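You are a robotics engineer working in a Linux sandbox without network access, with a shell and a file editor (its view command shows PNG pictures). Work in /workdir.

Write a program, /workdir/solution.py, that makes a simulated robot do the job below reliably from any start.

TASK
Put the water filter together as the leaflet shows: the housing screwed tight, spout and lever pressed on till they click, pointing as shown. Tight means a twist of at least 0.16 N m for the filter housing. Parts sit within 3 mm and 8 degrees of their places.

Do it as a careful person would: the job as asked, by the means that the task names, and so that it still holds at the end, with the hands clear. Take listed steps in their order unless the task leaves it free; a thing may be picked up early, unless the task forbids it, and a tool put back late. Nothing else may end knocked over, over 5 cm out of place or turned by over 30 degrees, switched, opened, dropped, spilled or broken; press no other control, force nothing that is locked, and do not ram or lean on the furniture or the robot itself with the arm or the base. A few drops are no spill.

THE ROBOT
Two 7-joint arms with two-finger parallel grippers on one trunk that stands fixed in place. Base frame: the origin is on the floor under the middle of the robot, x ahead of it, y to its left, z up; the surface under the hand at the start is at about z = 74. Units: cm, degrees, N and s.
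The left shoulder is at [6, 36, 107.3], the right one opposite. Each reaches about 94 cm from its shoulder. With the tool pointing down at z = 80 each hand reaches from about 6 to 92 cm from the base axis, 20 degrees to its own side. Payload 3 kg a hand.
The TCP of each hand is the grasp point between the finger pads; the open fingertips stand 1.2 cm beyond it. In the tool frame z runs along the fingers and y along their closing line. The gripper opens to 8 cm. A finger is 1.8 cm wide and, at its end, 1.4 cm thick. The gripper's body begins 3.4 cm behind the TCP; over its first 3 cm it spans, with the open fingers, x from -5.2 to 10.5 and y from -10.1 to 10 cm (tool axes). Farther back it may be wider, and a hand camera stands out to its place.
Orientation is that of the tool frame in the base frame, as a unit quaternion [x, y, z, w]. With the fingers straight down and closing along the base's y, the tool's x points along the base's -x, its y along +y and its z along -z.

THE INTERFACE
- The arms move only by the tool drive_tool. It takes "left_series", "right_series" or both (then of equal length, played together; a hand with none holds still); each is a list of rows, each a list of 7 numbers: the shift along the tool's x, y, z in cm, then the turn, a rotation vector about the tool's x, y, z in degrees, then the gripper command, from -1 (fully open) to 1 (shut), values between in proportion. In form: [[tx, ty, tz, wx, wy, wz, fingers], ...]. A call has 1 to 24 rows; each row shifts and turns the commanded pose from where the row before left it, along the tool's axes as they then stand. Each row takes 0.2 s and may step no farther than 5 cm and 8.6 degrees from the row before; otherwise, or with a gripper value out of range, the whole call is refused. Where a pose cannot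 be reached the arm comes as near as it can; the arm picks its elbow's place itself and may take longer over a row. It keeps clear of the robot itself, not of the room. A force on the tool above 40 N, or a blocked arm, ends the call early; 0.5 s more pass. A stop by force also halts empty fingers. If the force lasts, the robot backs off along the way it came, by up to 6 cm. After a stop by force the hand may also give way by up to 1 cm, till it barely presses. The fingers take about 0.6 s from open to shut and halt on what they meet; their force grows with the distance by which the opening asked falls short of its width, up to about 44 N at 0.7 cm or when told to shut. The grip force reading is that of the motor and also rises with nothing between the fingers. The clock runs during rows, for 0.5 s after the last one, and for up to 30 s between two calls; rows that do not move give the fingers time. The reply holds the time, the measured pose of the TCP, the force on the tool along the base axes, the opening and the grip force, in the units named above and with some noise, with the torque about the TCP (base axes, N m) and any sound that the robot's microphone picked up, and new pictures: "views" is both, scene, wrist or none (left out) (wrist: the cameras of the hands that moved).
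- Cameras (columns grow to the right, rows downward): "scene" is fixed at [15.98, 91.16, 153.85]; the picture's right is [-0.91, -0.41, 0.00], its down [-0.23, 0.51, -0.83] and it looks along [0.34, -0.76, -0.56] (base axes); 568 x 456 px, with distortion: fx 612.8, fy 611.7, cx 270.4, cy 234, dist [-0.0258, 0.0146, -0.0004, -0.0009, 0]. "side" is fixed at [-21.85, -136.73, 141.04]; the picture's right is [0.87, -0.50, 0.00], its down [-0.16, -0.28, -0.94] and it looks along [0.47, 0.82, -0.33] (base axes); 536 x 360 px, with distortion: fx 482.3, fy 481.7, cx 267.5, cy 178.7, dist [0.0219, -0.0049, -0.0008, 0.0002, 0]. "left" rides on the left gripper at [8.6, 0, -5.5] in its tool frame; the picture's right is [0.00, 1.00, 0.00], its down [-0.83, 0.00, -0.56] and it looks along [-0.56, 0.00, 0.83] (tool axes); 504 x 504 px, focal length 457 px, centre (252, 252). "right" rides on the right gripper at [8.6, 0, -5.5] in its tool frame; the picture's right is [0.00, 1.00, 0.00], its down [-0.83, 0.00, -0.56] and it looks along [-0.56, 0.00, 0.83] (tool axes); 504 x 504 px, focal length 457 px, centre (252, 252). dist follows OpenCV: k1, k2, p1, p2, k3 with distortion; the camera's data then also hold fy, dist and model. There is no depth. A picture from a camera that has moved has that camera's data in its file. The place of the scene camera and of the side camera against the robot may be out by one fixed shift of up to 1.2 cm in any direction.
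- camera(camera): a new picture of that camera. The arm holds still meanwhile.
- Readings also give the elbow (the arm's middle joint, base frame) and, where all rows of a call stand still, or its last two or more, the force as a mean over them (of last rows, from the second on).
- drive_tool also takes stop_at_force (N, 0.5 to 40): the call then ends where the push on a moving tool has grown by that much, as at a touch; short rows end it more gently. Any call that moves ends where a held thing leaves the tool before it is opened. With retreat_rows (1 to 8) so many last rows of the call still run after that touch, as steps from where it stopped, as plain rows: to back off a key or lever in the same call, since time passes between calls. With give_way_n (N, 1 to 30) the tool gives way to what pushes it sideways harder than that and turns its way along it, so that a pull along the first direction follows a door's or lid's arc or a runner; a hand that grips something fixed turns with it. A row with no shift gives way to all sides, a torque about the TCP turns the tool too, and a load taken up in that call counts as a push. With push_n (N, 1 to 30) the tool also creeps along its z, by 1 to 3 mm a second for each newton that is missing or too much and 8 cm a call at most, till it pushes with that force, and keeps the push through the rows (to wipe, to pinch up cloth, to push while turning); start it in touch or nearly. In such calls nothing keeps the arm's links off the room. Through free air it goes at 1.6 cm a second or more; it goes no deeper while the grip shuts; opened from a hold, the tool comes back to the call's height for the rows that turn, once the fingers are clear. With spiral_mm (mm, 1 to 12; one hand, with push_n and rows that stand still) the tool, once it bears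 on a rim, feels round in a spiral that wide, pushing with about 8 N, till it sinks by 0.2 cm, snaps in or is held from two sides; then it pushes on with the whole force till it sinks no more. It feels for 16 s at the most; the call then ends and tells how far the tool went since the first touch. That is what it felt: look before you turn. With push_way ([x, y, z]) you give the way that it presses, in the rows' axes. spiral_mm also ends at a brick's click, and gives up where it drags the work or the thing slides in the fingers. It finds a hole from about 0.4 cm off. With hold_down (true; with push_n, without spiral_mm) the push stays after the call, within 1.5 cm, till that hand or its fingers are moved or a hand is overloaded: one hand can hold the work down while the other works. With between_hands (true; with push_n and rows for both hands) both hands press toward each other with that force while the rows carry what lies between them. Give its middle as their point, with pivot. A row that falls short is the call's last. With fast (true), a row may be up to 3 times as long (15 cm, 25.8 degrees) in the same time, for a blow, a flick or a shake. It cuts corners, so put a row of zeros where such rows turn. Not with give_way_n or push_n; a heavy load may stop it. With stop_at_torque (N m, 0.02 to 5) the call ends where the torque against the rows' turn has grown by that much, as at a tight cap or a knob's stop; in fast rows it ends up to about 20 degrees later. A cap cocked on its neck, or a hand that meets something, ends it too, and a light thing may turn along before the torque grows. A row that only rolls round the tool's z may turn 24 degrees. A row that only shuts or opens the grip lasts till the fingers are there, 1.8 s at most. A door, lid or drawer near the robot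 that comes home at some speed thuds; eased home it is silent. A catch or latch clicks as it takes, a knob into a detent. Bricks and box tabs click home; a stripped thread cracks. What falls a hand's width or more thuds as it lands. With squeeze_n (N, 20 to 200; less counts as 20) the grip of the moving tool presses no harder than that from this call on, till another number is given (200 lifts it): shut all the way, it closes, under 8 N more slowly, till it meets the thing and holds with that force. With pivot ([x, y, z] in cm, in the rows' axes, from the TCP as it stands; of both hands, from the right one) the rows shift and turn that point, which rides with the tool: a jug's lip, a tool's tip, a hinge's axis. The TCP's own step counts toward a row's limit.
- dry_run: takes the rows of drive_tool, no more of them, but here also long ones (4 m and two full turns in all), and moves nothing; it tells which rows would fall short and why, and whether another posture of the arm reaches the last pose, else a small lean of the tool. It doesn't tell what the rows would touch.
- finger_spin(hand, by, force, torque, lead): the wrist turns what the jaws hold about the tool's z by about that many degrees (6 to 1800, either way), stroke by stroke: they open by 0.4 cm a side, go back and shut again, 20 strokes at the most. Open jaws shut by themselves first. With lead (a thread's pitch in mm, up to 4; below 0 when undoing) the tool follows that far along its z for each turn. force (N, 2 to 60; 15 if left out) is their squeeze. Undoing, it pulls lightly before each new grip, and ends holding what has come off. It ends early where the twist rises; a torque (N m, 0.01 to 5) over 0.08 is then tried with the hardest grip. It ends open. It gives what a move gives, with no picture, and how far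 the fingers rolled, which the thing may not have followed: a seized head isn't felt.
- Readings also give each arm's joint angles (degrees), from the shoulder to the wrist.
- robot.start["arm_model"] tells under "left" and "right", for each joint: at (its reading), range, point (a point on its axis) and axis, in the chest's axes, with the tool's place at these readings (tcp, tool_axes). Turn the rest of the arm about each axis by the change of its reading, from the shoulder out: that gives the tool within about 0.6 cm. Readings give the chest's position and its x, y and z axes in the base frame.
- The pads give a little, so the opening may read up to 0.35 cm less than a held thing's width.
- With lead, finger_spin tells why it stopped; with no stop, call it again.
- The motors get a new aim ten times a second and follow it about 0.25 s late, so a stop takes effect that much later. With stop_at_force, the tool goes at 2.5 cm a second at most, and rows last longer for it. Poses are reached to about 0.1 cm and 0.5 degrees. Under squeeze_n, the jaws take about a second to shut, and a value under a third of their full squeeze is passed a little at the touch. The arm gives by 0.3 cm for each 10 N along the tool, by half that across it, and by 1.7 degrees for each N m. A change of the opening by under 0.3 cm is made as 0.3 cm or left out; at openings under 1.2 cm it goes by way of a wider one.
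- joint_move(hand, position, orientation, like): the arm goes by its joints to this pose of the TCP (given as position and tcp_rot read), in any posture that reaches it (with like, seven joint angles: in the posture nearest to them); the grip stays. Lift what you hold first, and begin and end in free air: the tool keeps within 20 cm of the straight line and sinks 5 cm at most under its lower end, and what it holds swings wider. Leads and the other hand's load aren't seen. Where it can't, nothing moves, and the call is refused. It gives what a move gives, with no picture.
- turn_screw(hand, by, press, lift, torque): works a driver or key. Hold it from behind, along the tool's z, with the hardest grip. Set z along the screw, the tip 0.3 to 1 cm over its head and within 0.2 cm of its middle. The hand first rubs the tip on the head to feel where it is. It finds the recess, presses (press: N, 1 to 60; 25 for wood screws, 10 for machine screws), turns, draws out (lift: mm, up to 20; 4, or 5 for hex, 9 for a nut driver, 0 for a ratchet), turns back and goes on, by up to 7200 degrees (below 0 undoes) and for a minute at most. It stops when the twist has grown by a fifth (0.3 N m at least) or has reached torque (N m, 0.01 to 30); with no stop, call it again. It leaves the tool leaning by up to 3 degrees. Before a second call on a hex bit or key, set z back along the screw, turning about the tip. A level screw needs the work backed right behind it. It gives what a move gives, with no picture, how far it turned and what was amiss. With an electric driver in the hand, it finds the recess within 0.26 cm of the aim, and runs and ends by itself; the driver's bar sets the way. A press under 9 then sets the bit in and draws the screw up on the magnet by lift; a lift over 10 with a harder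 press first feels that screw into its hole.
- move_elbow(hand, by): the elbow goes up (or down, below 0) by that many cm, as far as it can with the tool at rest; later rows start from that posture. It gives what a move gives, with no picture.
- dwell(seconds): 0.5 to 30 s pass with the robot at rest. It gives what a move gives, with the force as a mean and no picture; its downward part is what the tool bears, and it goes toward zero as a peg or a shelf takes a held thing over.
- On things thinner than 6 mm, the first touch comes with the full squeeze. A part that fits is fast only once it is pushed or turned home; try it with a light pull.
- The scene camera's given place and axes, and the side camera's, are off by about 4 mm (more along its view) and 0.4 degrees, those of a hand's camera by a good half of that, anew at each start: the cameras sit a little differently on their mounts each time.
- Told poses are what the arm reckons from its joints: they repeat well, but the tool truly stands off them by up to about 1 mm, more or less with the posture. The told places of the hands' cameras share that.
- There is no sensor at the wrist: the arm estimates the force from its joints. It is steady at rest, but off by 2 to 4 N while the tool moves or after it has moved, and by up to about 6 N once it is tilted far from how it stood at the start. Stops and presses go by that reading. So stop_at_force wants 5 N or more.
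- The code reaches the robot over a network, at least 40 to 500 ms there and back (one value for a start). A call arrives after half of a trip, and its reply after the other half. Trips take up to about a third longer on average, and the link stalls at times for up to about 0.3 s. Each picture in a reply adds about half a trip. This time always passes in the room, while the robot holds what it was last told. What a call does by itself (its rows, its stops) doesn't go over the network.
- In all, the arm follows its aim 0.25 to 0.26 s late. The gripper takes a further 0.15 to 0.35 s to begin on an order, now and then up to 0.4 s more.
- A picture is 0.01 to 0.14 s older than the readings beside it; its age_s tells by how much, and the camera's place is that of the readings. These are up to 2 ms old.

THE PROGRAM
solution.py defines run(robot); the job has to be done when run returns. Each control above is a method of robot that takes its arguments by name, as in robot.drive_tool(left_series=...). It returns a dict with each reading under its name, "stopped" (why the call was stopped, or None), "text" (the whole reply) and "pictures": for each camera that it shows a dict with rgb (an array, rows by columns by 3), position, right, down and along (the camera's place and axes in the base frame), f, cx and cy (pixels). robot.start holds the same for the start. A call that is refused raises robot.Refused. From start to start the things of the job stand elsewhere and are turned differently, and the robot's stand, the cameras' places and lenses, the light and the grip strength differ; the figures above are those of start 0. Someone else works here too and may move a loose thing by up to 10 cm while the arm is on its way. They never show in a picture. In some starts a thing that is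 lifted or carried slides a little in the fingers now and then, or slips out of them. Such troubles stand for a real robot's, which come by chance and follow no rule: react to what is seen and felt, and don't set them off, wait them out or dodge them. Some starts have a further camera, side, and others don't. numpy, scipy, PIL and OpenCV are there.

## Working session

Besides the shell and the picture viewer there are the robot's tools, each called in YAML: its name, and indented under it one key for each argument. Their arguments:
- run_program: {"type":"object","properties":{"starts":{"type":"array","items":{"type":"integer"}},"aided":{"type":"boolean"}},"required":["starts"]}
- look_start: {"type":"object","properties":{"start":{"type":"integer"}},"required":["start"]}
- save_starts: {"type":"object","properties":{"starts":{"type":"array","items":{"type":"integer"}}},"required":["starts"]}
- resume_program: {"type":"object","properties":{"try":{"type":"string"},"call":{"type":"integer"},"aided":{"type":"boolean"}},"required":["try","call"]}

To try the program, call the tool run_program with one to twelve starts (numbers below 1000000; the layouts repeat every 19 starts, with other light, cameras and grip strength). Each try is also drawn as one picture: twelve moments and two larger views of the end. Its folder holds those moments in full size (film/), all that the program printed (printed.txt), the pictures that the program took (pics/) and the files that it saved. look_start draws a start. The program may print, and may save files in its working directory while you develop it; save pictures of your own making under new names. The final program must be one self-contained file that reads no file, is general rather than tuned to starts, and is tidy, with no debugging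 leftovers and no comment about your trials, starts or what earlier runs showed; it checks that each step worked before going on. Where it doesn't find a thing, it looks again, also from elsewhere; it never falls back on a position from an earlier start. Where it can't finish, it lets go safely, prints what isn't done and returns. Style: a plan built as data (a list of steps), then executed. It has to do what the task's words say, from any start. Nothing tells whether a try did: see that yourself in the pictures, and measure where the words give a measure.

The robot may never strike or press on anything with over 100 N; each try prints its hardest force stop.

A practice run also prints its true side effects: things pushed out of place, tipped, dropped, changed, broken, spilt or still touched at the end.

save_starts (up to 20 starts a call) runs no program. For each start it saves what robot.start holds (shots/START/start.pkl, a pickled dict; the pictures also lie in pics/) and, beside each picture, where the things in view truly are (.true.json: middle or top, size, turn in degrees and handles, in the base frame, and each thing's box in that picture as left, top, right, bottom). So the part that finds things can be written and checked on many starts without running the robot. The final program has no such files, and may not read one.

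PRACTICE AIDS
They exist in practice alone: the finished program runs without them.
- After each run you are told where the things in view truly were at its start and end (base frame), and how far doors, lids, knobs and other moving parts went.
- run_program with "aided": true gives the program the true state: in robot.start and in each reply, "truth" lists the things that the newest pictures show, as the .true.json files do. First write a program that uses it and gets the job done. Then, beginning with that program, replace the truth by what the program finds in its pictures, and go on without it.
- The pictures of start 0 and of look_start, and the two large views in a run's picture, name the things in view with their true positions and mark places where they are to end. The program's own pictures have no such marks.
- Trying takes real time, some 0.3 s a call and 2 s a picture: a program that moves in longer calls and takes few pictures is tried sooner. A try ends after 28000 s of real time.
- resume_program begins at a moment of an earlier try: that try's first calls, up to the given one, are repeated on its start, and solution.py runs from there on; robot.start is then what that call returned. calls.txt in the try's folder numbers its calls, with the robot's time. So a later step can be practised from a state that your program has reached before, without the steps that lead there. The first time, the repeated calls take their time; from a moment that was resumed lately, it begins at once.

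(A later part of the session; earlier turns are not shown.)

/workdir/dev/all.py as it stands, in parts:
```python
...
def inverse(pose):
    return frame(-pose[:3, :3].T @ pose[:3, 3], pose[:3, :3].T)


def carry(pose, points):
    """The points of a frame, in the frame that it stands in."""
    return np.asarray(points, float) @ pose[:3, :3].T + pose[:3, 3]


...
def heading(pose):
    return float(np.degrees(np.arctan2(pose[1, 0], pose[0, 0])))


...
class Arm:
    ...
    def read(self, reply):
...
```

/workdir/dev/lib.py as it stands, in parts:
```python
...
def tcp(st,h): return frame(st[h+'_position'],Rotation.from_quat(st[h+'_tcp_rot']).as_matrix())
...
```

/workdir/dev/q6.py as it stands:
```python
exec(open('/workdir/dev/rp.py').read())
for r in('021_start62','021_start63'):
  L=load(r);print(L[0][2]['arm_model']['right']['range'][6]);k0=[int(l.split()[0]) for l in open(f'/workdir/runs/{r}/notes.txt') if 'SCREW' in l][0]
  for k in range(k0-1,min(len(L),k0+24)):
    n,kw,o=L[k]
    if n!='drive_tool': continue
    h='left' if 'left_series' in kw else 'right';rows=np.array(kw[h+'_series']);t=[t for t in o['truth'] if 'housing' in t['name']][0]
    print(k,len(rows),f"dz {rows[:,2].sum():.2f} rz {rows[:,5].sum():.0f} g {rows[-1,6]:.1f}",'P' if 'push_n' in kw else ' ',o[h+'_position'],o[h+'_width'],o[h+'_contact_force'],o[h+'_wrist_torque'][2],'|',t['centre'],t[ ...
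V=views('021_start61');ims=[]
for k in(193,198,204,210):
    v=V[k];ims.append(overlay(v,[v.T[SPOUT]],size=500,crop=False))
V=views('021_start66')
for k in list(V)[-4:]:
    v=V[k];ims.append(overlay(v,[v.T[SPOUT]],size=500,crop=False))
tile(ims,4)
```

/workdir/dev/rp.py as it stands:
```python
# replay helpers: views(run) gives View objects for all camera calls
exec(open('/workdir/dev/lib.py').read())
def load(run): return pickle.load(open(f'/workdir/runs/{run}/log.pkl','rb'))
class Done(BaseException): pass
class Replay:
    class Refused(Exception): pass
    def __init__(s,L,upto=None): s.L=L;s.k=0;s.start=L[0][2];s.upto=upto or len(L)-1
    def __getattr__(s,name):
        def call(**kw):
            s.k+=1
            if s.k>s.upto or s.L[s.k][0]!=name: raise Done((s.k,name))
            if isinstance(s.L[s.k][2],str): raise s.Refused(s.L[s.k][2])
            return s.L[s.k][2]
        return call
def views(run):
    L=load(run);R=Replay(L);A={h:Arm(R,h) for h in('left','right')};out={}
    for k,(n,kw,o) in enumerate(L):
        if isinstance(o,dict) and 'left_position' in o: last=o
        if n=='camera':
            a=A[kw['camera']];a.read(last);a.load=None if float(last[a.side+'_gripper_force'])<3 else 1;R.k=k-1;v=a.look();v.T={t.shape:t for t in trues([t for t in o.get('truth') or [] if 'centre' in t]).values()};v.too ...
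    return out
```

```bash
cd /workdir/dev && sed -i "s/a=A\[kw\['camera'\]\];a.read(last);/a=A[kw['camera']];a.load=None;a.read(last);/" rp.py && python q6.py | head -60; grep -n 'spout\|TAKE\|TROUBLE\|\*' ../runs/021_start61/notes.txt | tail -50 | cut -c1-250
```

```text
[-209.0, 119.0]
143 1 dz 0.08 rz -0 g 1.0   [53.99, -2.08, 90.94] 3.83 [-2.0, -0.7, -1.4] 0.28 | [54.0, -2.1, 84.9] -109.0 0 
144 7 dz 1.00 rz 0 g 1.0   [53.91, -2.03, 89.94] 3.83 [-4.2, -1.3, -0.3] 0.36 | [54.0, -2.1, 83.9] -109.0 0 
145 1 dz 0.00 rz 0 g -0.5   [53.92, -2.03, 89.95] 6.23 [-3.4, -2.0, 1.2] 0.32 | [54.0, -2.0, 83.9] -109.0 0 
146 11 dz 0.00 rz -242 g -0.5   [53.94, -2.03, 89.93] 6.23 [-2.3, -1.1, -0.8] 0.3 | [54.0, -2.0, 83.9] -109.0 0 
147 1 dz 0.00 rz 0 g 1.0   [53.96, -2.06, 89.86] 3.86 [-3.4, -0.3, -0.7] 0.32 | [54.0, -2.0, 83.9] -109.0 0 
148 24 dz 0.00 rz 160 g 1.0 P [54.0, -2.04, 89.72] 3.86 [-5.4, -4.4, 10.4] 0.22 | [54.0, -2.0, 83.7] 91.0 0 
149 1 dz -0.60 rz 0 g 1.0   [53.99, -2.04, 89.72] 3.86 [-1.4, -2.0, -1.0] 0.25 | [54.0, -2.0, 83.8] 91.0 0 
150 20 dz 0.00 rz 124 g 1.0 P [54.0, -2.05, 89.62] 3.86 [-7.2, -5.7, 14.0] 0.34 | [54.0, -2.0, 83.6] -33.0 0 
151 1 dz -0.60 rz 0 g 1.0   [53.99, -2.06, 89.62] 3.86 [-3.4, -2.1, 2.0] 0.29 | [54.0, -2.0, 83.6] -33.0 0 
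152 1 dz 0.00 rz 0 g -0.5   [54.02, -2.08, 89.48] 6.15 [-4.0, -0.5, -1.4] 0.27 | [54.0, -2.0, 83.6] -33.0 0 
153 13 dz 0.00 rz -280 g -0.5   [53.98, -1.99, 89.51] 6.15 [-1.7, -1.8, -1.3] 0.21 | [54.0, -2.0, 83.7] -28.0 0 
154 1 dz 0.00 rz 0 g 1.0   [53.96, -2.03, 89.5] 3.86 [-2.1, -1.4, -1.2] 0.29 | [54.0, -2.0, 83.7] -28.0 0 
155 24 dz 0.00 rz 160 g 1.0 P [53.99, -2.01, 89.34] 3.86 [-5.3, -3.6, 14.1] 0.26 | [54.0, -2.0, 83.5] 172.0 0 
156 1 dz -0.60 rz 0 g 1.0   [53.98, -2.01, 89.35] 3.86 [-0.9, -0.5, 0.3] 0.26 | [54.0, -2.0, 83.5] 172.0 0 
157 20 dz 0.00 rz 120 g 1.0 P [53.99, -2.04, 89.25] 3.86 [-6.4, -2.3, 14.7] 0.36 | [54.0, -2.0, 83.4] 51.0 0 
158 1 dz -0.60 rz 0 g 1.0   [53.99, -2.04, 89.25] 3.86 [-3.5, 0.3, 3.3] 0.36 | [54.0, -2.0, 83.4] 51.0 0 
159 1 dz 0.00 rz 0 g -0.5   [54.01, -2.06, 89.24] 6.15 [-1.7, -0.9, 2.9] 0.43 | [54.0, -2.0, 83.4] 51.0 0 
160 13 dz 0.00 rz -281 g -0.5   [53.95, -1.95, 89.48] 6.15 [-3.4, -0.6, 6.8] 0.19 | [54.0, -2.0, 83.6] -40.0 0 
161 1 dz 0.00 rz 0 g 1.0   [53.98, -1.95, 89.49] 5.1 [-1.9, 0.6, 1.3] 0.18 | [54.0, -2.0, 83.6] -40.0 0  the force on the tool passed 
162 24 dz 0.00 rz 160 g 1.0 P [53.98, -2.03, 89.34] 3.83 [-5.6, -8.2, 14.5] 0.19 | [54.0, -2.0, 83.5] 161.0 0 
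163 1 dz -0.60 rz 0 g 1.0   [53.98, -2.03, 89.34] 3.83 [-3.4, -3.8, 1.4] 0.16 | [54.0, -2.0, 83.5] 160.0 0 
164 20 dz 0.00 rz 121 g 1.0 P [53.98, -1.94, 89.25] 3.83 [-7.0, -3.9, 14.8] 0.12 | [54.0, -2.0, 83.4] 40.0 0 
165 1 dz -0.60 rz 0 g 1.0   [53.98, -1.94, 89.25] 3.83 [-4.5, -1.8, 3.2] 0.07 | [54.0, -2.0, 83.4] 40.0 0 
166 1 dz 0.00 rz 0 g -0.5   [54.03, -1.91, 89.27] 6.21 [-1.2, -1.9, 2.7] 0.11 | [54.0, -2.0, 83.4] 41.0 0 
167 13 dz 0.00 rz -281 g -0.5   [53.96, -1.89, 89.47] 6.21 [-3.5, -1.0, 7.6] 0.24 | [54.0, -2.0, 83.6] -44.0 0 
[-209.0, 119.0]
144 1 dz 0.10 rz 0 g 1.0   [68.89, -0.09, 90.85] 3.8 [-0.5, 0.0, 1.0] 0.1 | [68.9, -0.2, 84.8] -70.0 0 
145 7 dz 1.00 rz -0 g 1.0   [68.92, -0.06, 89.89] 3.8 [-0.3, 0.3, 2.0] 0.05 | [68.9, -0.2, 83.9] -70.0 0 
146 24 dz 0.00 rz 160 g 1.0 P [68.89, 0.04, 89.76] 3.8 [-3.3, -2.2, 12.5] 0.05 | [69.0, 0.0, 83.8] 130.0 0 
147 1 dz -0.60 rz 0 g 1.0   [68.89, 0.03, 89.76] 3.8 [0.5, 1.6, 3.0] 0.0 | [69.0, 0.0, 83.8] 130.0 0 
148 17 dz 0.00 rz 99 g 1.0 P [68.9, 0.11, 89.65] 3.8 [-5.0, -1.2, 11.4] 0.12 | [69.0, 0.0, 83.7] 31.0 0 
149 1 dz -0.60 rz 0 g 1.0   [68.9, 0.11, 89.65] 3.8 [-1.0, 1.7, 1.4] 0.11 | [69.0, 0.0, 83.7] 30.0 0 
150 1 dz 0.00 rz 0 g -0.5   [68.87, -0.11, 89.56] 6.2 [-1.1, -0.3, 1.4] 0.05 | [69.0, 0.0, 83.7] 30.0 0 
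151 13 dz 0.00 rz -281 g -0.5   [68.93, 0.0, 89.62] 6.2 [-0.4, 0.6, 2.2] 0.0 | [69.0, 0.0, 83.7] 30.0 0 
152 1 dz 0.00 rz 0 g 1.0   [68.87, 0.01, 89.58] 3.85 [-2.4, 2.8, 1.4] 0.19 | [69.0, 0.0, 83.7] 30.0 0 
153 24 dz 0.00 rz 160 g 1.0 P [69.01, 0.16, 89.42] 3.85 [-2.6, 4.2, 12.5] 0.08 | [69.0, 0.0, 83.5] -130.0 0 
154 1 dz -0.60 rz 0 g 1.0   [69.03, 0.13, 89.44] 3.85 [-0.6, 5.0, 3.4] 0.01 | [69.0, 0.0, 83.5] -130.0 0 
155 19 dz 0.00 rz 118 g 1.0 P [68.98, -0.03, 89.3] 3.85 [-3.6, 0.9, 12.9] 0.06 | [69.0, 0.0, 83.4] 113.0 0 
156 1 dz -0.60 rz 0 g 1.0   [68.98, -0.04, 89.31] 3.85 [0.9, 3.3, 3.1] 0.07 | [69.0, 0.0, 83.4] 113.0 0 
157 1 dz 0.00 rz 0 g -0.5   [68.9, -0.14, 89.24] 6.15 [0.2, -0.3, 2.2] 0.11 | [69.0, 0.0, 83.4] 113.0 0 
158 13 dz 0.00 rz -279 g -0.5   [68.9, -0.05, 89.45] 6.12 [-2.3, 0.1, 3.4] 0.01 | [69.0, 0.0, 83.6] -28.0 0 
159 1 dz 0.00 rz 0 g 1.0   [68.9, 0.02, 89.46] 3.8 [-1.4, 2.9, 5.2] 0.03 | [69.0, 0.0, 83.6] -27.0 0 
160 24 dz 0.00 rz 160 g 1.0 P [69.01, 0.15, 89.3] 3.8 [-1.2, 1.6, 14.5] -0.02 | [69.0, 0.0, 83.5] 173.0 0 
161 1 dz -0.60 rz 0 g 1.0   [68.96, 0.14, 89.31] 3.8 [1.4, 3.9, 4.4] 0.04 | [69.0, 0.0, 83.5] 173.0 0 
162 19 dz 0.00 rz 118 g 1.0 P [68.94, 0.01, 89.2] 3.8 [-0.2, 0.0, 14.7] 0.0 | [69.0, 0.0, 83.4] 55.0 0 
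163 1 dz -0.60 rz 0 g 1.0   [68.94, -0.0, 89.2] 3.8 [3.7, 2.1, 4.4] 0.0 | [69.0, 0.0, 83.4] 55.0 0 
164 1 dz 0.00 rz 0 g -0.5   [68.93, 0.01, 89.19] 6.2 [0.6, 0.7, 1.3] -0.01 | [69.0, 0.0, 83.4] 55.0 0 
165 13 dz 0.00 rz -279 g -0.5   [68.9, -0.06, 89.39] 6.2 [-0.6, 0.3, 6.0] -0.08 | [69.0, 0.0, 83.6] -52.0 0 
166 1 dz 0.00 rz 0 g 1.0   [68.94, 0.08, 89.43] 3.83 [-2.5, 1.2, 7.4] 0.01 | [69.0, 0.0, 83.6] -51.0 0 
167 24 dz 0.00 rz 160 g 1.0 P [68.94, 0.08, 89.29] 3.8 [-5.9, 0.4, 13.8] 0.0 | [69.0, 0.0, 83.5] 149.0 0 
168 1 dz -0.60 rz 0 g 1.0   [68.94, 0.07, 89.29] 3.8 [-0.8, 3.2, 2.9] 0.09 | [69.0, 0.0, 83.5] 149.0 0 
10: 14   19.1   note spout [ 57.56 -22.99  80.93] h-76.3 l3.0 ERR [-0.14 -0.19 -0.17] true yaw -76.0 tilt 3 sup 0.70 score 1.31
11: 14   19.1 TAKE seal right tilt 0 worth 4.6
14: 22   39.3 TROUBLE in take a part slipped out of the right hand
22: 30   50.7 TAKE seal right tilt 0 worth 4.8
35: 50   81.5 TAKE cartridge right tilt 0 worth 6.0
48: 70  112.0 TAKE sleeve left tilt 0 worth 5.1
61: 92  150.1 TAKE stopper left tilt 0 worth 5.0
74:112  178.8 TAKE housing right tilt 45 worth 3.6
80:128  214.0    * drive_tool {'stop_at_force': 5} | stopped in row 12 (right hand): the force on the tool changed by as much as was asked; the commanded pose now  | heard None z 86.68 F [-0.4, 2.8, 3.0] T [-0.13, 0.06, -0.12] w 3.8 j7 -31.8
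82:130  216.8 TAKE housing right tilt 0 worth 6.1
91:147  245.2    * drive_tool {'stop_at_force': 6} | stopped in row 7 (right hand): the force on the tool changed by as much as was asked; the commanded pose now l | heard None z 89.86 F [-1.9, 1.3, -0.6] T [-0.4, -0.12, 0.17] w 3.83 j7 24.9
93:148  248.7    * drive_tool {'push_n': 14, 'stop_at_torque': 0.35} | None | heard None z 89.79 F [-4.6, -0.8, 11.2] T [-0.32, 0.44, 0.04] w 3.83 j7 92.9
94:153  261.5    * drive_tool {'push_n': 14, 'stop_at_torque': 0.35} | None | heard None z 89.6 F [-8.3, -3.7, 12.9] T [-0.06, 0.22, 0.03] w 3.86 j7 -20.5
95:155  266.8    * drive_tool {'push_n': 14, 'stop_at_torque': 0.35} | None | heard None z 89.43 F [-5.1, -0.2, 12.5] T [-0.16, 0.11, 0.1] w 3.86 j7 89.4
97:160  279.5    * drive_tool {'push_n': 14, 'stop_at_torque': 0.35} | None | heard None z 89.26 F [-3.0, -1.8, 12.2] T [-0.2, 0.46, -0.02] w 3.8 j7 -20.5
98:162  285.0    * drive_tool {'push_n': 14, 'stop_at_torque': 0.35} | None | heard None z 89.15 F [-4.0, -1.8, 12.5] T [-0.35, 0.09, 0.1] w 3.8 j7 89.7
99:167  298.1    * drive_tool {'push_n': 14, 'stop_at_torque': 0.35} | None | heard None z 89.22 F [-7.2, -4.4, 14.0] T [0.16, 0.2, 0.13] w 3.86 j7 -20.3
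100:169  303.5    * drive_tool {'push_n': 14, 'stop_at_torque': 0.35} | None | heard None z 89.12 F [-6.1, -1.1, 13.6] T [0.15, -0.1, 0.08] w 3.86 j7 89.4
101:174  316.2    * drive_tool {'push_n': 14, 'stop_at_torque': 0.35} | None | heard None z 89.02 F [-3.7, -5.3, 14.6] T [0.05, 0.19, 0.02] w 3.86 j7 -20.0
102:176  321.8    * drive_tool {'push_n': 14, 'stop_at_torque': 0.35} | stopped in row 15 (right hand): the torque grew by the amount asked; the commanded pose is now the measured on | heard None z 88.95 F [-1.4, 1.3, 1.2] T [-0.35, -0.03, -0.04] w 3
103:177  325.1    * drive_tool {'push_n': 14, 'hold_down': True} | None | heard None z 88.94 F [-4.5, -1.5, 13.8] T [-0.4, 0.18, 0.28] w 3.86 j7 54.9
104:181  331.6    * drive_tool {} | stopped in row 1 (right hand): the force on the tool passed its limit at 40 N (the readings are from after the | heard None z 89.07 F [-1.9, 1.0, 2.7] T [-0.27, -0.11, 0.11] w 5.13 j7 -170.0
105:182  337.8    * drive_tool {'push_n': 14, 'stop_at_torque': 0.35} | stopped in row 23 (right hand): the torque grew by the amount asked; the commanded pose is now the measured on | heard None z 88.93 F [-1.1, 5.1, 1.7] T [-0.37, 0.07, 0.15] w 3.8
106:183  341.1    * drive_tool {'push_n': 14, 'hold_down': True} | None | heard None z 88.92 F [-4.4, 2.4, 13.6] T [-0.25, 0.18, 0.67] w 3.8 j7 -36.9
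111:187  344.8 TAKE spout left tilt 0 worth 5.0
112:193  355.0   note spout [ 57.65 -22.82  80.9 ] h-76.0 l3.0 ERR [-0.05 -0.02 -0.2 ] true yaw -76.0 tilt 3 sup 0.55 score 1.16
113:198  362.0   load spout [ 57.79 -22.89  83.11] h-76.0 l2.7 ERR [-0.01  0.01 -0.09] true yaw -77.0 tilt 2 sup 0.77 w 0.9 inhand [-0.06  0.02  8.69]
117:201  370.0   load spout [66.51  7.86 86.92] h81.6 l0.6 ERR [ 0.11  0.06 -0.08] true yaw 81.0 tilt 3 sup 0.92 w 0.9 inhand [-0.12  0.04  8.68]
119:204  373.2   load spout [66.42  7.98 84.95] h82.5 l0.7 ERR [ 0.12 -0.02 -0.15] true yaw 82.0 tilt 3 sup 0.91 w 0.9 inhand [-0.05  0.03  8.69]
120:206  376.4    * drive_tool {'stop_at_force': 6} | stopped in row 5 (left hand): the force on the tool changed by as much as was asked; the commanded pose now li | heard None z 87.17 F [-0.1, -1.7, 0.4] T [0.22, -0.01, 0.24] w 0.9 j7 69.4
121:207  377.3   SLID spout [-0.02  0.13 -0.22] tilt 3 z 85.1 w 0.9
123:208  377.3   load spout [66.41  7.86 84.89] h81.8 l3.9 ERR [ 0.11 -0.14 -0.21] true yaw 81.0 tilt 3 sup 0.96 w 0.9 inhand [0.43 0.03 8.59]
125:210  378.9   load spout [66.51  8.05 84.97] h81.6 l0.3 ERR [ 0.11 -0.15 -0.23] true yaw 81.0 tilt 5 sup 0.92 w 0.9 inhand [0.46 0.04 8.59]
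126:212  382.0    * drive_tool {'stop_at_force': 6} | stopped in row 4 (left hand): the force on the tool changed by as much as was asked; the commanded pose now li | heard None z 87.17 F [-0.2, 0.4, 0.4] T [-0.01, -0.08, 0.39] w 0.9 j7 73.3
128:214  382.8   load spout [66.41  7.98 84.93] h82.2 l0.4 ERR [ 0.11 -0.12 -0.17] true yaw 82.0 tilt 5 sup 0.93 w 0.9 inhand [0.55 0.04 8.59]
129:216  386.1    * drive_tool {'stop_at_force': 6} | stopped in row 4 (left hand): the force on the tool changed by as much as was asked; the commanded pose now li | heard None z 87.18 F [-1.1, -0.6, 0.3] T [0.11, -0.04, 0.48] w 0.9 j7 73.1
131:218  387.0   load spout [66.52  8.01 84.96] h82.1 l0.2 ERR [ 0.02 -0.09 -0.24] true yaw 82.0 tilt 6 sup 0.89 w 0.9 inhand [0.57 0.04 8.59]
132:218  387.0 TROUBLE in seat the spout does not go down to its seat
141:    try: r=f(*a,**k)
152:    try: r=f(*a,**k)
158:    try: r=f(*a,**k)
162:<run_path>.Trouble: the spout does not go down to its seat
```

View /workdir/dev/m1.png

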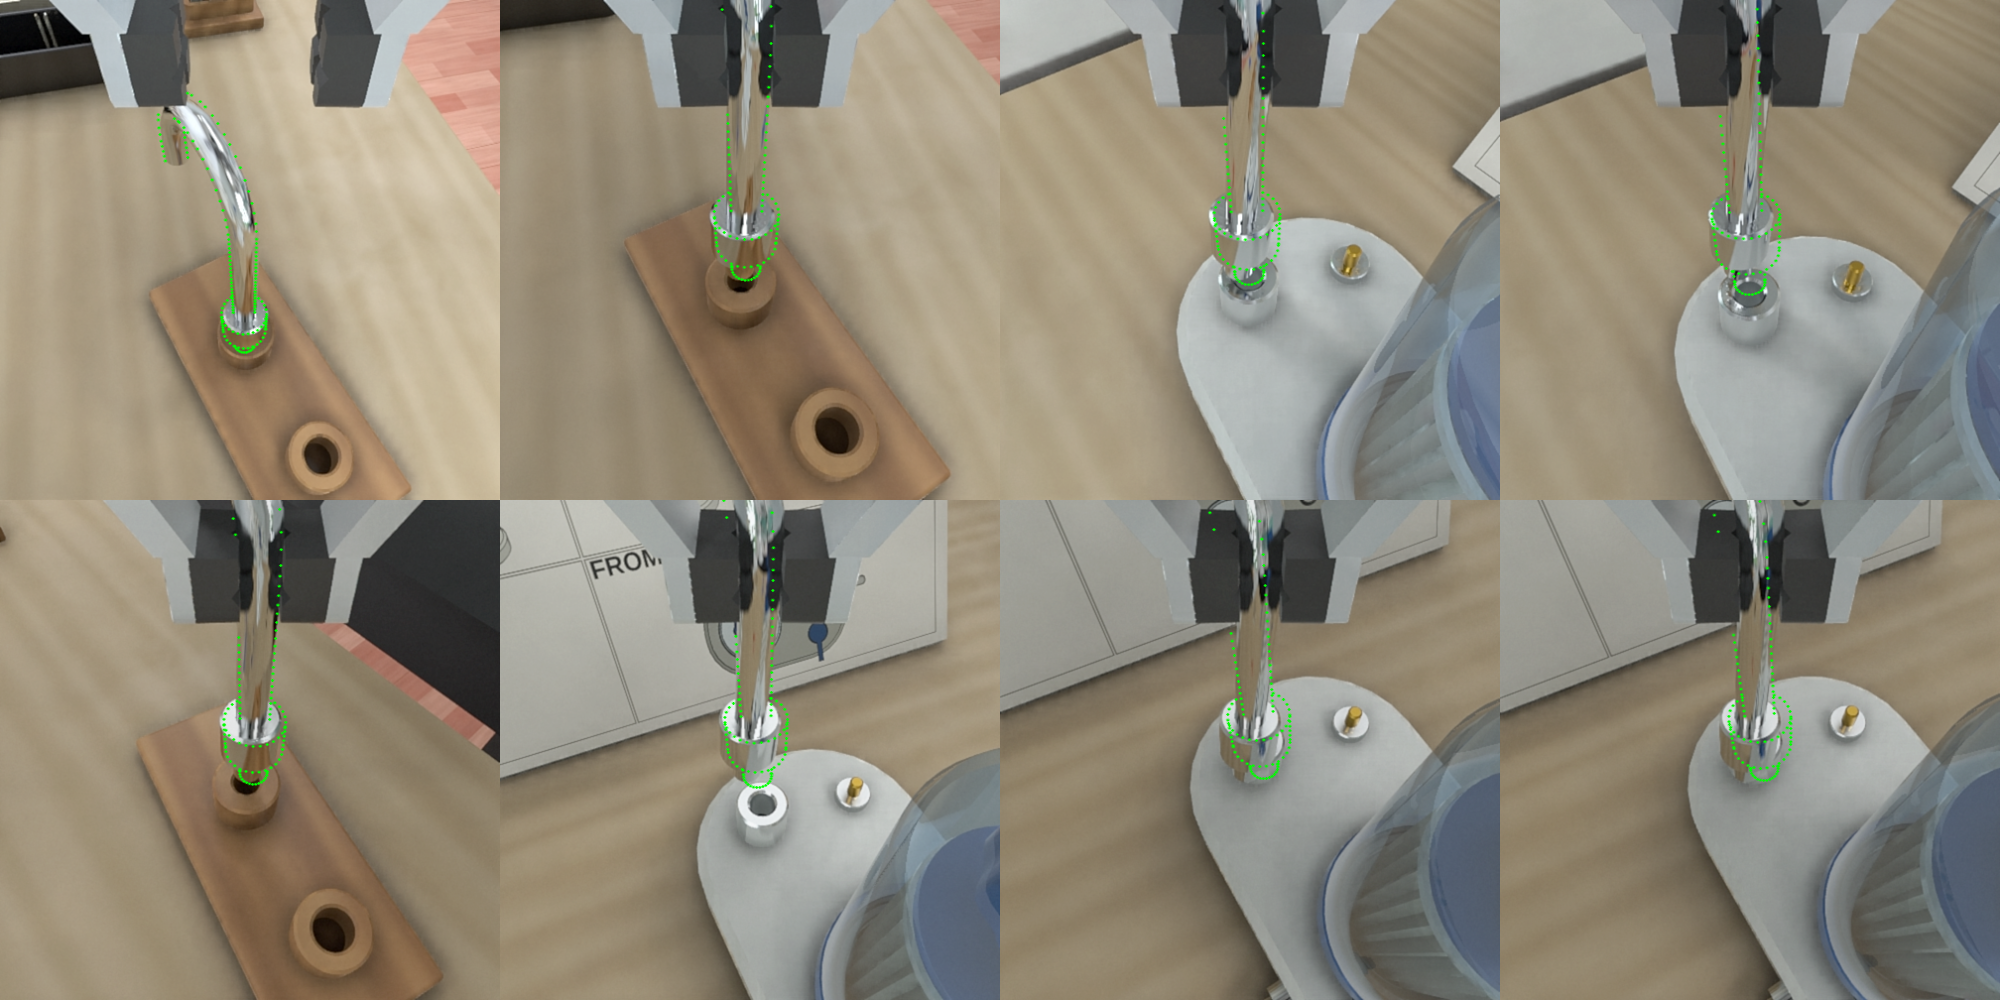

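```bash
cd /workdir/dev && cat > q7.py <<'E'
exec(open('/workdir/dev/rp.py').read())
for r in sys.argv[1:]:
  L=load(r);N=open(f'/workdir/runs/{r}/notes.txt').read().split('\n');k0=[int(l.split()[0]) for l in N if 'TAKE spout' in l][0]
  print(r)
  for k in range(k0+5,len(L)):
    n,kw,o=L[k]
    for l in N:
        if l[:3].strip()==str(k) and 'load' in l: print('      ',l[11:150])
    if n!='drive_tool': continue
    h='left' if 'left_series' in kw else 'right';rows=np.array(kw[h+'_series']);T={t['name']:t for t in o['truth']};t=T.get('filter spout');b=T.get('water filter base');s=T.get('spout stand')
    P=tcp(o,h)
    if t: print(k,len(rows),f"dz {rows[:,2].sum():.2f} g {rows[-1,6]:.1f}",P[:3,3],'toolz',np.degrees(P[:2,2]).round(1),'hd',round(heading(P)),o[h+'_width'],o[h+'_contact_force'],'|',t['centre'],t['yaw'],t['tilt'],[v for kk,v in t.items() if 'z' in kk and kk!='size'],'in',carry(inverse(P),t['centre']).round(2),s and s['centre'],str(o['stopped'])[30:50],o.get('heard'))
print(t)
E
python q7.py 021_start64 021_start66 | cut -c1-260
```

```text
021_start64
185 1 dz 2.51 g 0.3 [ 44.89 -35.54  88.42] toolz [-1.3  2.6] hd 84 2.7 [0.7, -0.1, 1.5] | [45.8, -37.6, 81.1] -66.0 3 [[75.1, 87.0]] in [-2.27  1.3   7.2 ] [43.8, -33.3, 75.3]  None
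186 11 dz 4.49 g 0.3 [ 44.9  -35.53  83.95] toolz [-1.2  2.7] hd 84 2.7 [-0.8, 0.2, 1.0] | [45.8, -37.6, 81.1] -66.0 3 [[75.1, 87.0]] in [-2.09  1.18  2.73] [43.8, -33.3, 75.3]  None
187 1 dz 0.00 g 1.0 [ 44.88 -35.53  83.97] toolz [-1.2  2.6] hd 84 0.9 [-1.5, -0.2, 1.4] | [45.9, -37.6, 81.1] -67.0 2 [[75.2, 87.0]] in [-2.08  1.3   2.75] [44.2, -33.4, 75.3]  None
188 3 dz -2.20 g 1.0 [ 44.84 -35.55  86.16] toolz [-1.2  2.7] hd 84 0.9 [-0.3, 0.2, -1.8] | [45.8, -37.7, 83.3] -67.0 2 [[77.4, 89.2]] in [-2.16  1.24  2.74] [44.2, -33.4, 75.3]  None
         load spout [ 45.76 -37.71  83.14] h-65.7 l2.8 ERR [-0.04 -0.01 -0.16] true yaw -67.0 tilt 2 sup 0.81 w 0.9 inhand [-0.03 -0.01  8.7 ]
190 13 dz -3.25 g 1.0 [52.95 -6.43 89.77] toolz [-0.3  0.2] hd 160 0.9 [-1.4, -1.5, -0.5] | [55.4, -5.9, 87.0] 9.0 3 [[81.1, 93.0]] in [-2.15  1.32  2.76] [44.2, -33.4, 75.3]  None
         load spout [55.36 -6.01 86.92] h10.2 l0.1 ERR [-0.04 -0.11 -0.08] true yaw 9.0 tilt 3 sup 0.83 w 0.9 inhand [-0.08 -0.01  8.69]
192 1 dz 0.50 g 1.0 [52.84 -6.56 89.25] toolz [-0.2  0. ] hd 161 0.9 [-0.9, -0.5, 0.4] | [55.3, -6.0, 86.5] 9.0 3 [[80.6, 92.5]] in [-2.15  1.34  2.74] [44.2, -33.4, 75.3]  None
193 5 dz 1.44 g 1.0 [52.86 -6.51 87.74] toolz [-0.3  0.2] hd 161 0.9 [-0.5, -0.3, 1.6] | [55.3, -6.0, 85.0] 9.0 3 [[79.1, 91.0]] in [-2.15  1.28  2.73] [44.2, -33.4, 75.3]  None
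         load spout [55.27 -6.11 84.92] h10.6 l0.0 ERR [-0.03 -0.11 -0.08] true yaw 9.0 tilt 3 sup 0.85 w 0.9 inhand [-0.09 -0.    8.68]
195 1 dz 0.04 g 1.0 [52.87 -6.52 87.75] toolz [-0.3  0.2] hd 161 0.9 [-0.5, -0.3, 1.4] | [55.3, -6.0, 85.0] 9.0 3 [[79.1, 91.0]] in [-2.14  1.29  2.74] [44.2, -33.4, 75.3]  None
196 10 dz 1.75 g 1.0 [52.83 -6.61 87.22] toolz [-0.2  0.2] hd 161 0.9 [-1.8, -1.3, 2.0] | [55.2, -6.1, 84.5] 9.0 3 [[78.5, 90.4]] in [-2.08  1.26  2.71] [44.2, -33.4, 75.3]  the force on the to None
197 1 dz -0.57 g 1.0 [52.84 -6.58 87.76] toolz [ 0.2 -0.2] hd 161 0.9 [-0.7, -0.4, 0.1] | [55.3, -6.1, 85.0] 9.0 3 [[79.1, 91.0]] in [-2.15  1.27  2.77] [44.2, -33.4, 75.3]  None
         load spout [55.3  -6.15 84.95] h10.6 l0.5 ERR [ 0.   -0.15 -0.05] true yaw 9.0 tilt 3 sup 0.85 w 0.9 inhand [-0.09  0.01  8.68]
199 1 dz 0.06 g 1.0 [52.84 -6.57 87.76] toolz [-0.2  0.2] hd 161 0.9 [-0.4, 0.1, 0.0] | [55.3, -6.0, 85.0] 9.0 3 [[79.1, 91.0]] in [-2.14  1.35  2.75] [44.2, -33.4, 75.3]  None
200 10 dz 1.75 g 1.0 [52.89 -6.54 87.21] toolz [-0.2  0.2] hd 161 0.9 [-0.4, 0.3, 2.5] | [55.3, -6.0, 84.5] 9.0 3 [[78.5, 90.4]] in [-2.11  1.3   2.7 ] [44.2, -33.4, 75.3]  the force on the to None
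201 1 dz -0.57 g 1.0 [52.84 -6.54 87.76] toolz [-0.3  0.2] hd 161 0.9 [-1.7, -0.3, -0.6] | [55.2, -6.0, 85.0] 9.0 3 [[79.1, 91.0]] in [-2.07  1.29  2.75] [44.2, -33.4, 75.3]  None
         load spout [55.26 -6.08 84.93] h10.5 l0.2 ERR [ 0.06 -0.08 -0.07] true yaw 9.0 tilt 3 sup 0.85 w 0.9 inhand [-0.07  0.02  8.68]
203 1 dz 0.06 g 1.0 [52.86 -6.55 87.74] toolz [ 0.2 -0.2] hd 161 0.9 [-2.2, -0.2, 0.1] | [55.3, -6.0, 85.0] 9.0 3 [[79.1, 91.0]] in [-2.11  1.33  2.75] [44.2, -33.4, 75.3]  None
204 10 dz 1.75 g 1.0 [52.89 -6.55 87.23] toolz [ 0.2 -0.2] hd 161 0.9 [-1.3, -0.3, 1.1] | [55.3, -6.0, 84.5] 9.0 3 [[78.5, 90.5]] in [-2.08  1.32  2.74] [44.2, -33.4, 75.3]  the force on the to None
205 1 dz -0.56 g 1.0 [52.84 -6.58 87.77] toolz [-0.5 -0.4] hd 161 0.9 [0.1, -1.3, -2.8] | [55.2, -6.1, 85.0] 9.0 2 [[79.1, 90.9]] in [-2.09  1.26  2.74] [44.2, -33.4, 75.3]  None
         load spout [55.25 -6.14 84.91] h10.5 l0.6 ERR [ 0.05 -0.04 -0.09] true yaw 9.0 tilt 2 sup 0.88 w 0.9 inhand [-0.03  0.05  8.68]
207 1 dz -0.05 g 1.0 [52.82 -6.6  87.86] toolz [ 0.1 -0.1] hd 161 0.9 [0.6, -1.8, -1.9] | [55.2, -6.1, 85.1] 9.0 3 [[79.2, 91.1]] in [-2.08  1.26  2.76] [44.2, -33.4, 75.3]  None
         load spout [55.3  -6.13 85.03] h10.5 l0.3 ERR [-0.   -0.03 -0.07] true yaw 9.0 tilt 3 sup 0.89 w 0.9 inhand [-0.04  0.08  8.67]
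021_start66
179 1 dz 0.00 g 0.3 [ 33.91 -12.27  90.87] toolz [0.7 2.9] hd 47 2.7 [1.3, 0.4, 0.2] | [33.3, -14.6, 81.1] -104.0 3 [[75.1, 87.0]] in [-2.56  1.4   9.63] [34.5, -10.0, 75.3]  None
181 1 dz 2.42 g 0.3 [ 33.82 -12.35  88.5 ] toolz [0.7 2.9] hd 48 2.7 [1.2, 0.1, 0.9] | [33.3, -14.6, 81.1] -104.0 3 [[75.1, 87.0]] in [-2.36  1.3   7.27] [34.5, -10.0, 75.3]  None
182 11 dz 4.49 g 0.3 [ 33.84 -12.24  83.9 ] toolz [0.7 2.9] hd 48 2.7 [1.2, -0.9, 0.5] | [33.3, -14.6, 81.1] -104.0 3 [[75.1, 87.0]] in [-2.25  1.24  2.67] [34.5, -10.0, 75.3]  None
183 1 dz 0.00 g 1.0 [ 33.83 -12.24  83.92] toolz [0.6 2.9] hd 48 0.9 [0.9, -0.5, 0.8] | [33.3, -14.6, 81.1] -103.0 2 [[75.1, 87.0]] in [-2.24  1.25  2.69] [34.5, -10.1, 75.3]  None
184 3 dz -2.20 g 1.0 [ 33.92 -12.3   86.15] toolz [0.6 2.8] hd 48 0.9 [0.8, 0.3, -0.3] | [33.4, -14.6, 83.3] -103.0 2 [[77.4, 89.3]] in [-2.18  1.21  2.73] [34.6, -10.2, 75.3]  None
         load spout [ 33.42 -14.58  83.18] h-101.8 l3.1 ERR [ 0.02  0.02 -0.12] true yaw -103.0 tilt 2 sup 0.79 w 0.9 inhand [0.04 0.02 8.7 ]
186 22 dz -3.33 g 1.0 [59.05  8.8  89.88] toolz [ 0.3 -0.1] hd 156 0.9 [2.4, -0.7, 0.3] | [61.6, 9.1, 87.2] 4.0 3 [[81.2, 93.2]] in [-2.19  1.31  2.69] [34.6, -10.2, 75.3]  None
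         load spout [61.99  8.82 87.7 ] h6.8 l10.4 ERR [ 0.39 -0.18  0.5 ] true yaw 4.0 tilt 3 sup 0.73 w 0.9 inhand [-1.64  0.06  8.37]
188 2 dz 0.49 g 1.0 [59.09  8.62 89.4 ] toolz [-8.9  4.4] hd 153 0.9 [0.7, 0.4, -0.3] | [61.2, 9.0, 86.4] 1.0 10 [[80.1, 92.7]] in [-2.2   1.31  2.66] [34.6, -10.2, 75.3]  None
189 6 dz 1.69 g 1.0 [59.12  8.53 87.7 ] toolz [-9.   4.4] hd 153 0.9 [1.6, -0.1, 0.0] | [61.2, 8.9, 84.7] 1.0 10 [[78.4, 91.0]] in [-2.18  1.29  2.65] [34.6, -10.2, 75.3]  None
         load spout [61.61  8.64 85.05] h3.9 l0.6 ERR [ 0.41 -0.26  0.35] true yaw 1.0 tilt 10 sup 0.92 w 0.9 inhand [-1.58  0.08  8.38]
191 1 dz 0.02 g 1.0 [59.08  8.51 87.67] toolz [-8.9  4.1] hd 152 0.9 [1.3, 0.2, 0.0] | [61.1, 8.8, 84.6] 0.0 10 [[78.3, 90.9]] in [-2.14  1.24  2.73] [34.6, -10.2, 75.3]  None
         load spout [61.54  8.58 84.99] h3.1 l0.3 ERR [ 0.44 -0.22  0.39] true yaw 0.0 tilt 10 sup 0.94 w 0.9 inhand [-1.55  0.09  8.39]
193 1 dz 0.06 g 1.0 [59.03  8.44 87.59] toolz [-8.9  4.2] hd 151 0.9 [1.6, 0.1, -0.3] | [61.1, 8.7, 84.6] 0.0 10 [[78.3, 90.8]] in [-2.18  1.26  2.64] [34.6, -10.2, 75.3]  None
194 10 dz 1.72 g 1.0 [59.01  8.45 85.88] toolz [-9.   4.3] hd 151 0.9 [0.4, 0.1, 0.9] | [61.0, 8.8, 82.8] 0.0 11 [[76.5, 89.2]] in [-2.09  1.29  2.75] [34.6, -10.2, 75.3]  None
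195 24 dz 1.89 g 1.0 [59.42  8.26 85.68] toolz [-8.3  3.9] hd 151 0.9 [0.2, 1.1, 1.8] | [61.2, 8.7, 82.6] 1.0 15 [[76.1, 89.1]] in [-1.82  1.27  2.81] [34.6, -10.2, 75.3]  the force on the to None
196 24 dz 1.90 g 1.0 [60.07  7.95 85.46] toolz [-7.2  3.4] hd 151 0.9 [7.5, -2.4, 29.2] | [61.6, 8.5, 82.3] 2.0 21 [[75.7, 89.0]] in [-1.5   1.25  2.97] [34.6, -10.2, 75.3]  None
{'name': 'filter spout', 'centre': [61.6, 8.5, 82.3], 'size': [6.8, 1.9, 11.7], 'yaw': 2.0, 'tilt': 21, 'foot_top_z': [75.7, 89.0]}
```

```bash
cd /workdir && ls runs | head -30; for r in runs/0{08,09,10,11,12,13,14,15,16}_start*; do echo $r; ls $r | tr '\n' ' '; echo; grep -i 'spout' $r/printed.txt | tail -4 | cut -c1-220; done
```

```text
002_start0
003_start0
005_start1
006_start0
007_start0
008_start1
009_start1
010_start1
011_start1
012_start1
013_start1
014_start1
015_start1
016_start1
017_start38
017_start39
017_start40
017_start41
017_start42
017_start43
017_start44
017_start45
017_start46
017_start47
017_start48
017_start49
018_start57
018_start58
018_start59
019_start60
runs/008_start1
calls.txt film film.png log.pkl pics printed.txt solution.py 
runs/009_start1
calls.txt film film.png log.pkl pics printed.txt solution.py 
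runs/010_start1
calls.txt film film.png log.pkl pics printed.txt solution.py 
runs/011_start1
calls.txt film film.png log.pkl pics printed.txt solution.py 
runs/012_start1
calls.txt film film.png log.pkl pics printed.txt solution.py 
runs/013_start1
calls.txt film film.png log.pkl pics printed.txt solution.py 
runs/014_start1
calls.txt film film.png log.pkl pics printed.txt solution.py 
 [ 0.    0.    0.    1.  ]] dict_keys(['water filter base', 'pleated sleeve', 'cartridge stopper', 'filter housing', 'filter spout', 'filter lever', 'leaflet'])
    n='filter spout';S=W['spout stand']@shift(2,0,1.1)@turn(Y,3);print(S,W[n]);W[n]=S
KeyError: 'spout stand'
runs/015_start1
calls.txt film film.png log.pkl pics printed.txt solution.py 
spout_press t=347.1 r p[51.27  0.1  85.58] e[0. 0. 0.] w0.89 g31.0 F[-0.8  4.8  4.4] T[0.02 0.15 0.  ] right joints allow a turn about the tool's z of: [360.0, -50.0] | the right tool went since the first touch: [-0.03, 
   TRUE [('water filter base', [53.2, 5.2, 76.9], -121.0, 0), ('filter spout', [50.3, -2.1, 83.1], -114.0, 0)]
spout_done t=352.0 r p[51.24 -0.15 92.22] e[-0.03 -0.25  0.64] w3.0 g0.0 F[-2.8  0.1 -1.9] T[-0.08 -0.19 -0.06] right joints allow a turn about the tool's z of: [320.0, -40.0]
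   TRUE [('water filter base', [53.2, 5.2, 76.9], -121.0, 0), ('filter spout', [50.2, -2.0, 83.2], -115.0, 0)]
runs/016_start1
calls.txt film film.png log.pkl pics printed.txt solution.py 
   TRUE [('water filter base', [53.2, 5.2, 76.9], -121.0, 0), ('filter spout', [50.1, -1.8, 83.2], -120.0, 0)]
spout_done t=348.0 r p[51.29  0.27 91.46] e[-0.01  0.05 -0.06] w3.0 g0.0 F[-1.1  0.3 -2.8] T[-0.1  -0.05 -0.1 ] right joints allow a turn about the tool's z of: [320.0, -40.0]
   TRUE [('water filter base', [53.2, 5.2, 76.9], -121.0, 0), ('filter spout', [50.1, -1.9, 83.0], -120.0, 0)]
   TRUE [('water filter base', [53.2, 5.2, 76.9], -121.0, 0), ('filter housing', [54.2, 8.5, 83.1], 83.0, 0), ('filter spout', [50.1, -1.9, 83.0], -120.0, 0), ('filter lever', [47.0, 3.6, 78.1], -118.0, 0)]
```

```bash
cd /workdir/dev && cat > q8.py <<'E'
exec(open('/workdir/dev/rp.py').read())
for r,ks in (('021_start64',(186,187,188)),('021_start66',(182,183,184)),('021_start61',(195,196,197))):
  L=load(r)
  for k in ks:
    o=L[k][2];T={t['name']:t for t in o['truth']}
    print(r,k,T['spout stand'],T['filter spout'])
print(L[197][2]['text'])
E
python q8.py | cut -c1-400
```

```text
021_start64 186 {'name': 'spout stand', 'centre': [43.8, -33.3, 75.3], 'size': [14.0, 6.0, 2.7], 'yaw': -66.0, 'tilt': 0, 'foot_top_z': [74.0, 76.7]} {'name': 'filter spout', 'centre': [45.8, -37.6, 81.1], 'size': [6.8, 1.9, 11.7], 'yaw': -66.0, 'tilt': 3, 'foot_top_z': [75.1, 87.0]}
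021_start64 187 {'name': 'spout stand', 'centre': [44.2, -33.4, 75.3], 'size': [14.0, 6.0, 2.7], 'yaw': -66.0, 'tilt': 0, 'foot_top_z': [74.0, 76.7]} {'name': 'filter spout', 'centre': [45.9, -37.6, 81.1], 'size': [6.8, 1.9, 11.7], 'yaw': -67.0, 'tilt': 2, 'foot_top_z': [75.2, 87.0]}
021_start64 188 {'name': 'spout stand', 'centre': [44.2, -33.4, 75.3], 'size': [14.0, 6.0, 2.7], 'yaw': -66.0, 'tilt': 0, 'foot_top_z': [74.0, 76.7]} {'name': 'filter spout', 'centre': [45.8, -37.7, 83.3], 'size': [6.8, 1.9, 11.7], 'yaw': -67.0, 'tilt': 2, 'foot_top_z': [77.4, 89.2]}
021_start66 182 {'name': 'spout stand', 'centre': [34.5, -10.0, 75.3], 'size': [14.0, 6.0, 2.7], 'yaw': -104.0, 'tilt': 0, 'foot_top_z': [74.0, 76.7]} {'name': 'filter spout', 'centre': [33.3, -14.6, 81.1], 'size': [6.8, 1.9, 11.7], 'yaw': -104.0, 'tilt': 3, 'foot_top_z': [75.1, 87.0]}
021_start66 183 {'name': 'spout stand', 'centre': [34.5, -10.1, 75.3], 'size': [14.0, 6.0, 2.7], 'yaw': -104.0, 'tilt': 0, 'foot_top_z': [74.0, 76.7]} {'name': 'filter spout', 'centre': [33.3, -14.6, 81.1], 'size': [6.8, 1.9, 11.7], 'yaw': -103.0, 'tilt': 2, 'foot_top_z': [75.1, 87.0]}
021_start66 184 {'name': 'spout stand', 'centre': [34.6, -10.2, 75.3], 'size': [14.0, 6.0, 2.7], 'yaw': -104.0, 'tilt': 0, 'foot_top_z': [74.0, 76.7]} {'name': 'filter spout', 'centre': [33.4, -14.6, 83.3], 'size': [6.8, 1.9, 11.7], 'yaw': -103.0, 'tilt': 2, 'foot_top_z': [77.4, 89.3]}
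021_start61 195 {'name': 'spout stand', 'centre': [56.5, -18.3, 75.3], 'size': [14.0, 6.0, 2.7], 'yaw': -76.0, 'tilt': 0, 'foot_top_z': [74.0, 76.7]} {'name': 'filter spout', 'centre': [57.7, -22.8, 81.1], 'size': [6.8, 1.9, 11.7], 'yaw': -76.0, 'tilt': 3, 'foot_top_z': [75.1, 87.0]}
021_start61 196 {'name': 'spout stand', 'centre': [56.7, -18.4, 75.3], 'size': [14.0, 6.0, 2.7], 'yaw': -76.0, 'tilt': 0, 'foot_top_z': [74.0, 76.7]} {'name': 'filter spout', 'centre': [57.7, -22.9, 81.1], 'size': [6.8, 1.9, 11.7], 'yaw': -77.0, 'tilt': 2, 'foot_top_z': [75.2, 87.0]}
021_start61 197 {'name': 'spout stand', 'centre': [56.9, -18.4, 75.3], 'size': [14.0, 6.0, 2.7], 'yaw': -75.0, 'tilt': 0, 'foot_top_z': [74.0, 76.7]} {'name': 'filter spout', 'centre': [57.8, -22.9, 83.2], 'size': [6.8, 1.9, 11.7], 'yaw': -77.0, 'tilt': 2, 'foot_top_z': [77.3, 89.2]}
time_s: 362.0
left_position: [57.19, -20.66, 86.03]
left_tcp_rot: [0.798, 0.602, 0.009, -0.024]
left_contact_force: [-1.5, -0.6, -1.1]
left_wrist_torque: [-0.06, -0.1, 0.23]
left_width: 0.9
left_gripper_force: 38.9
left_joint angles: [43.5, 56.4, 7.7, 62.2, -8.5, 64.7, -54.1]
left_elbow: [27.6, 14.0, 118.01]
right_position: [38.0, -52.02, 107.99]
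right_tcp_rot: [0.001, 1.0, 0.0, 0.0]
right_contact_force: [-1.3, 1.5, 1.1]
right_wrist_torque: [-0.26, -0.12, 0.06]
right_width: 5.6
right_gripper_force: 0.2
right_joint angles: [-34.9, -35.0, 7.5, 150.5, 4.8, 64.4, -30.7]
right_elbow: [-2.8, -28.57, 137.9]
left joints allow a turn about the tool's z of: [160.0, -190.0]
chest position: [-0.0, -0.01, 107.3]
chest axes: [[1.0, 0.0, -0.0001], [0.0, 1.0, 0.0], [0.0001, 0.0, 1.0]]
stops so far: 1, the hardest at 40 N
```

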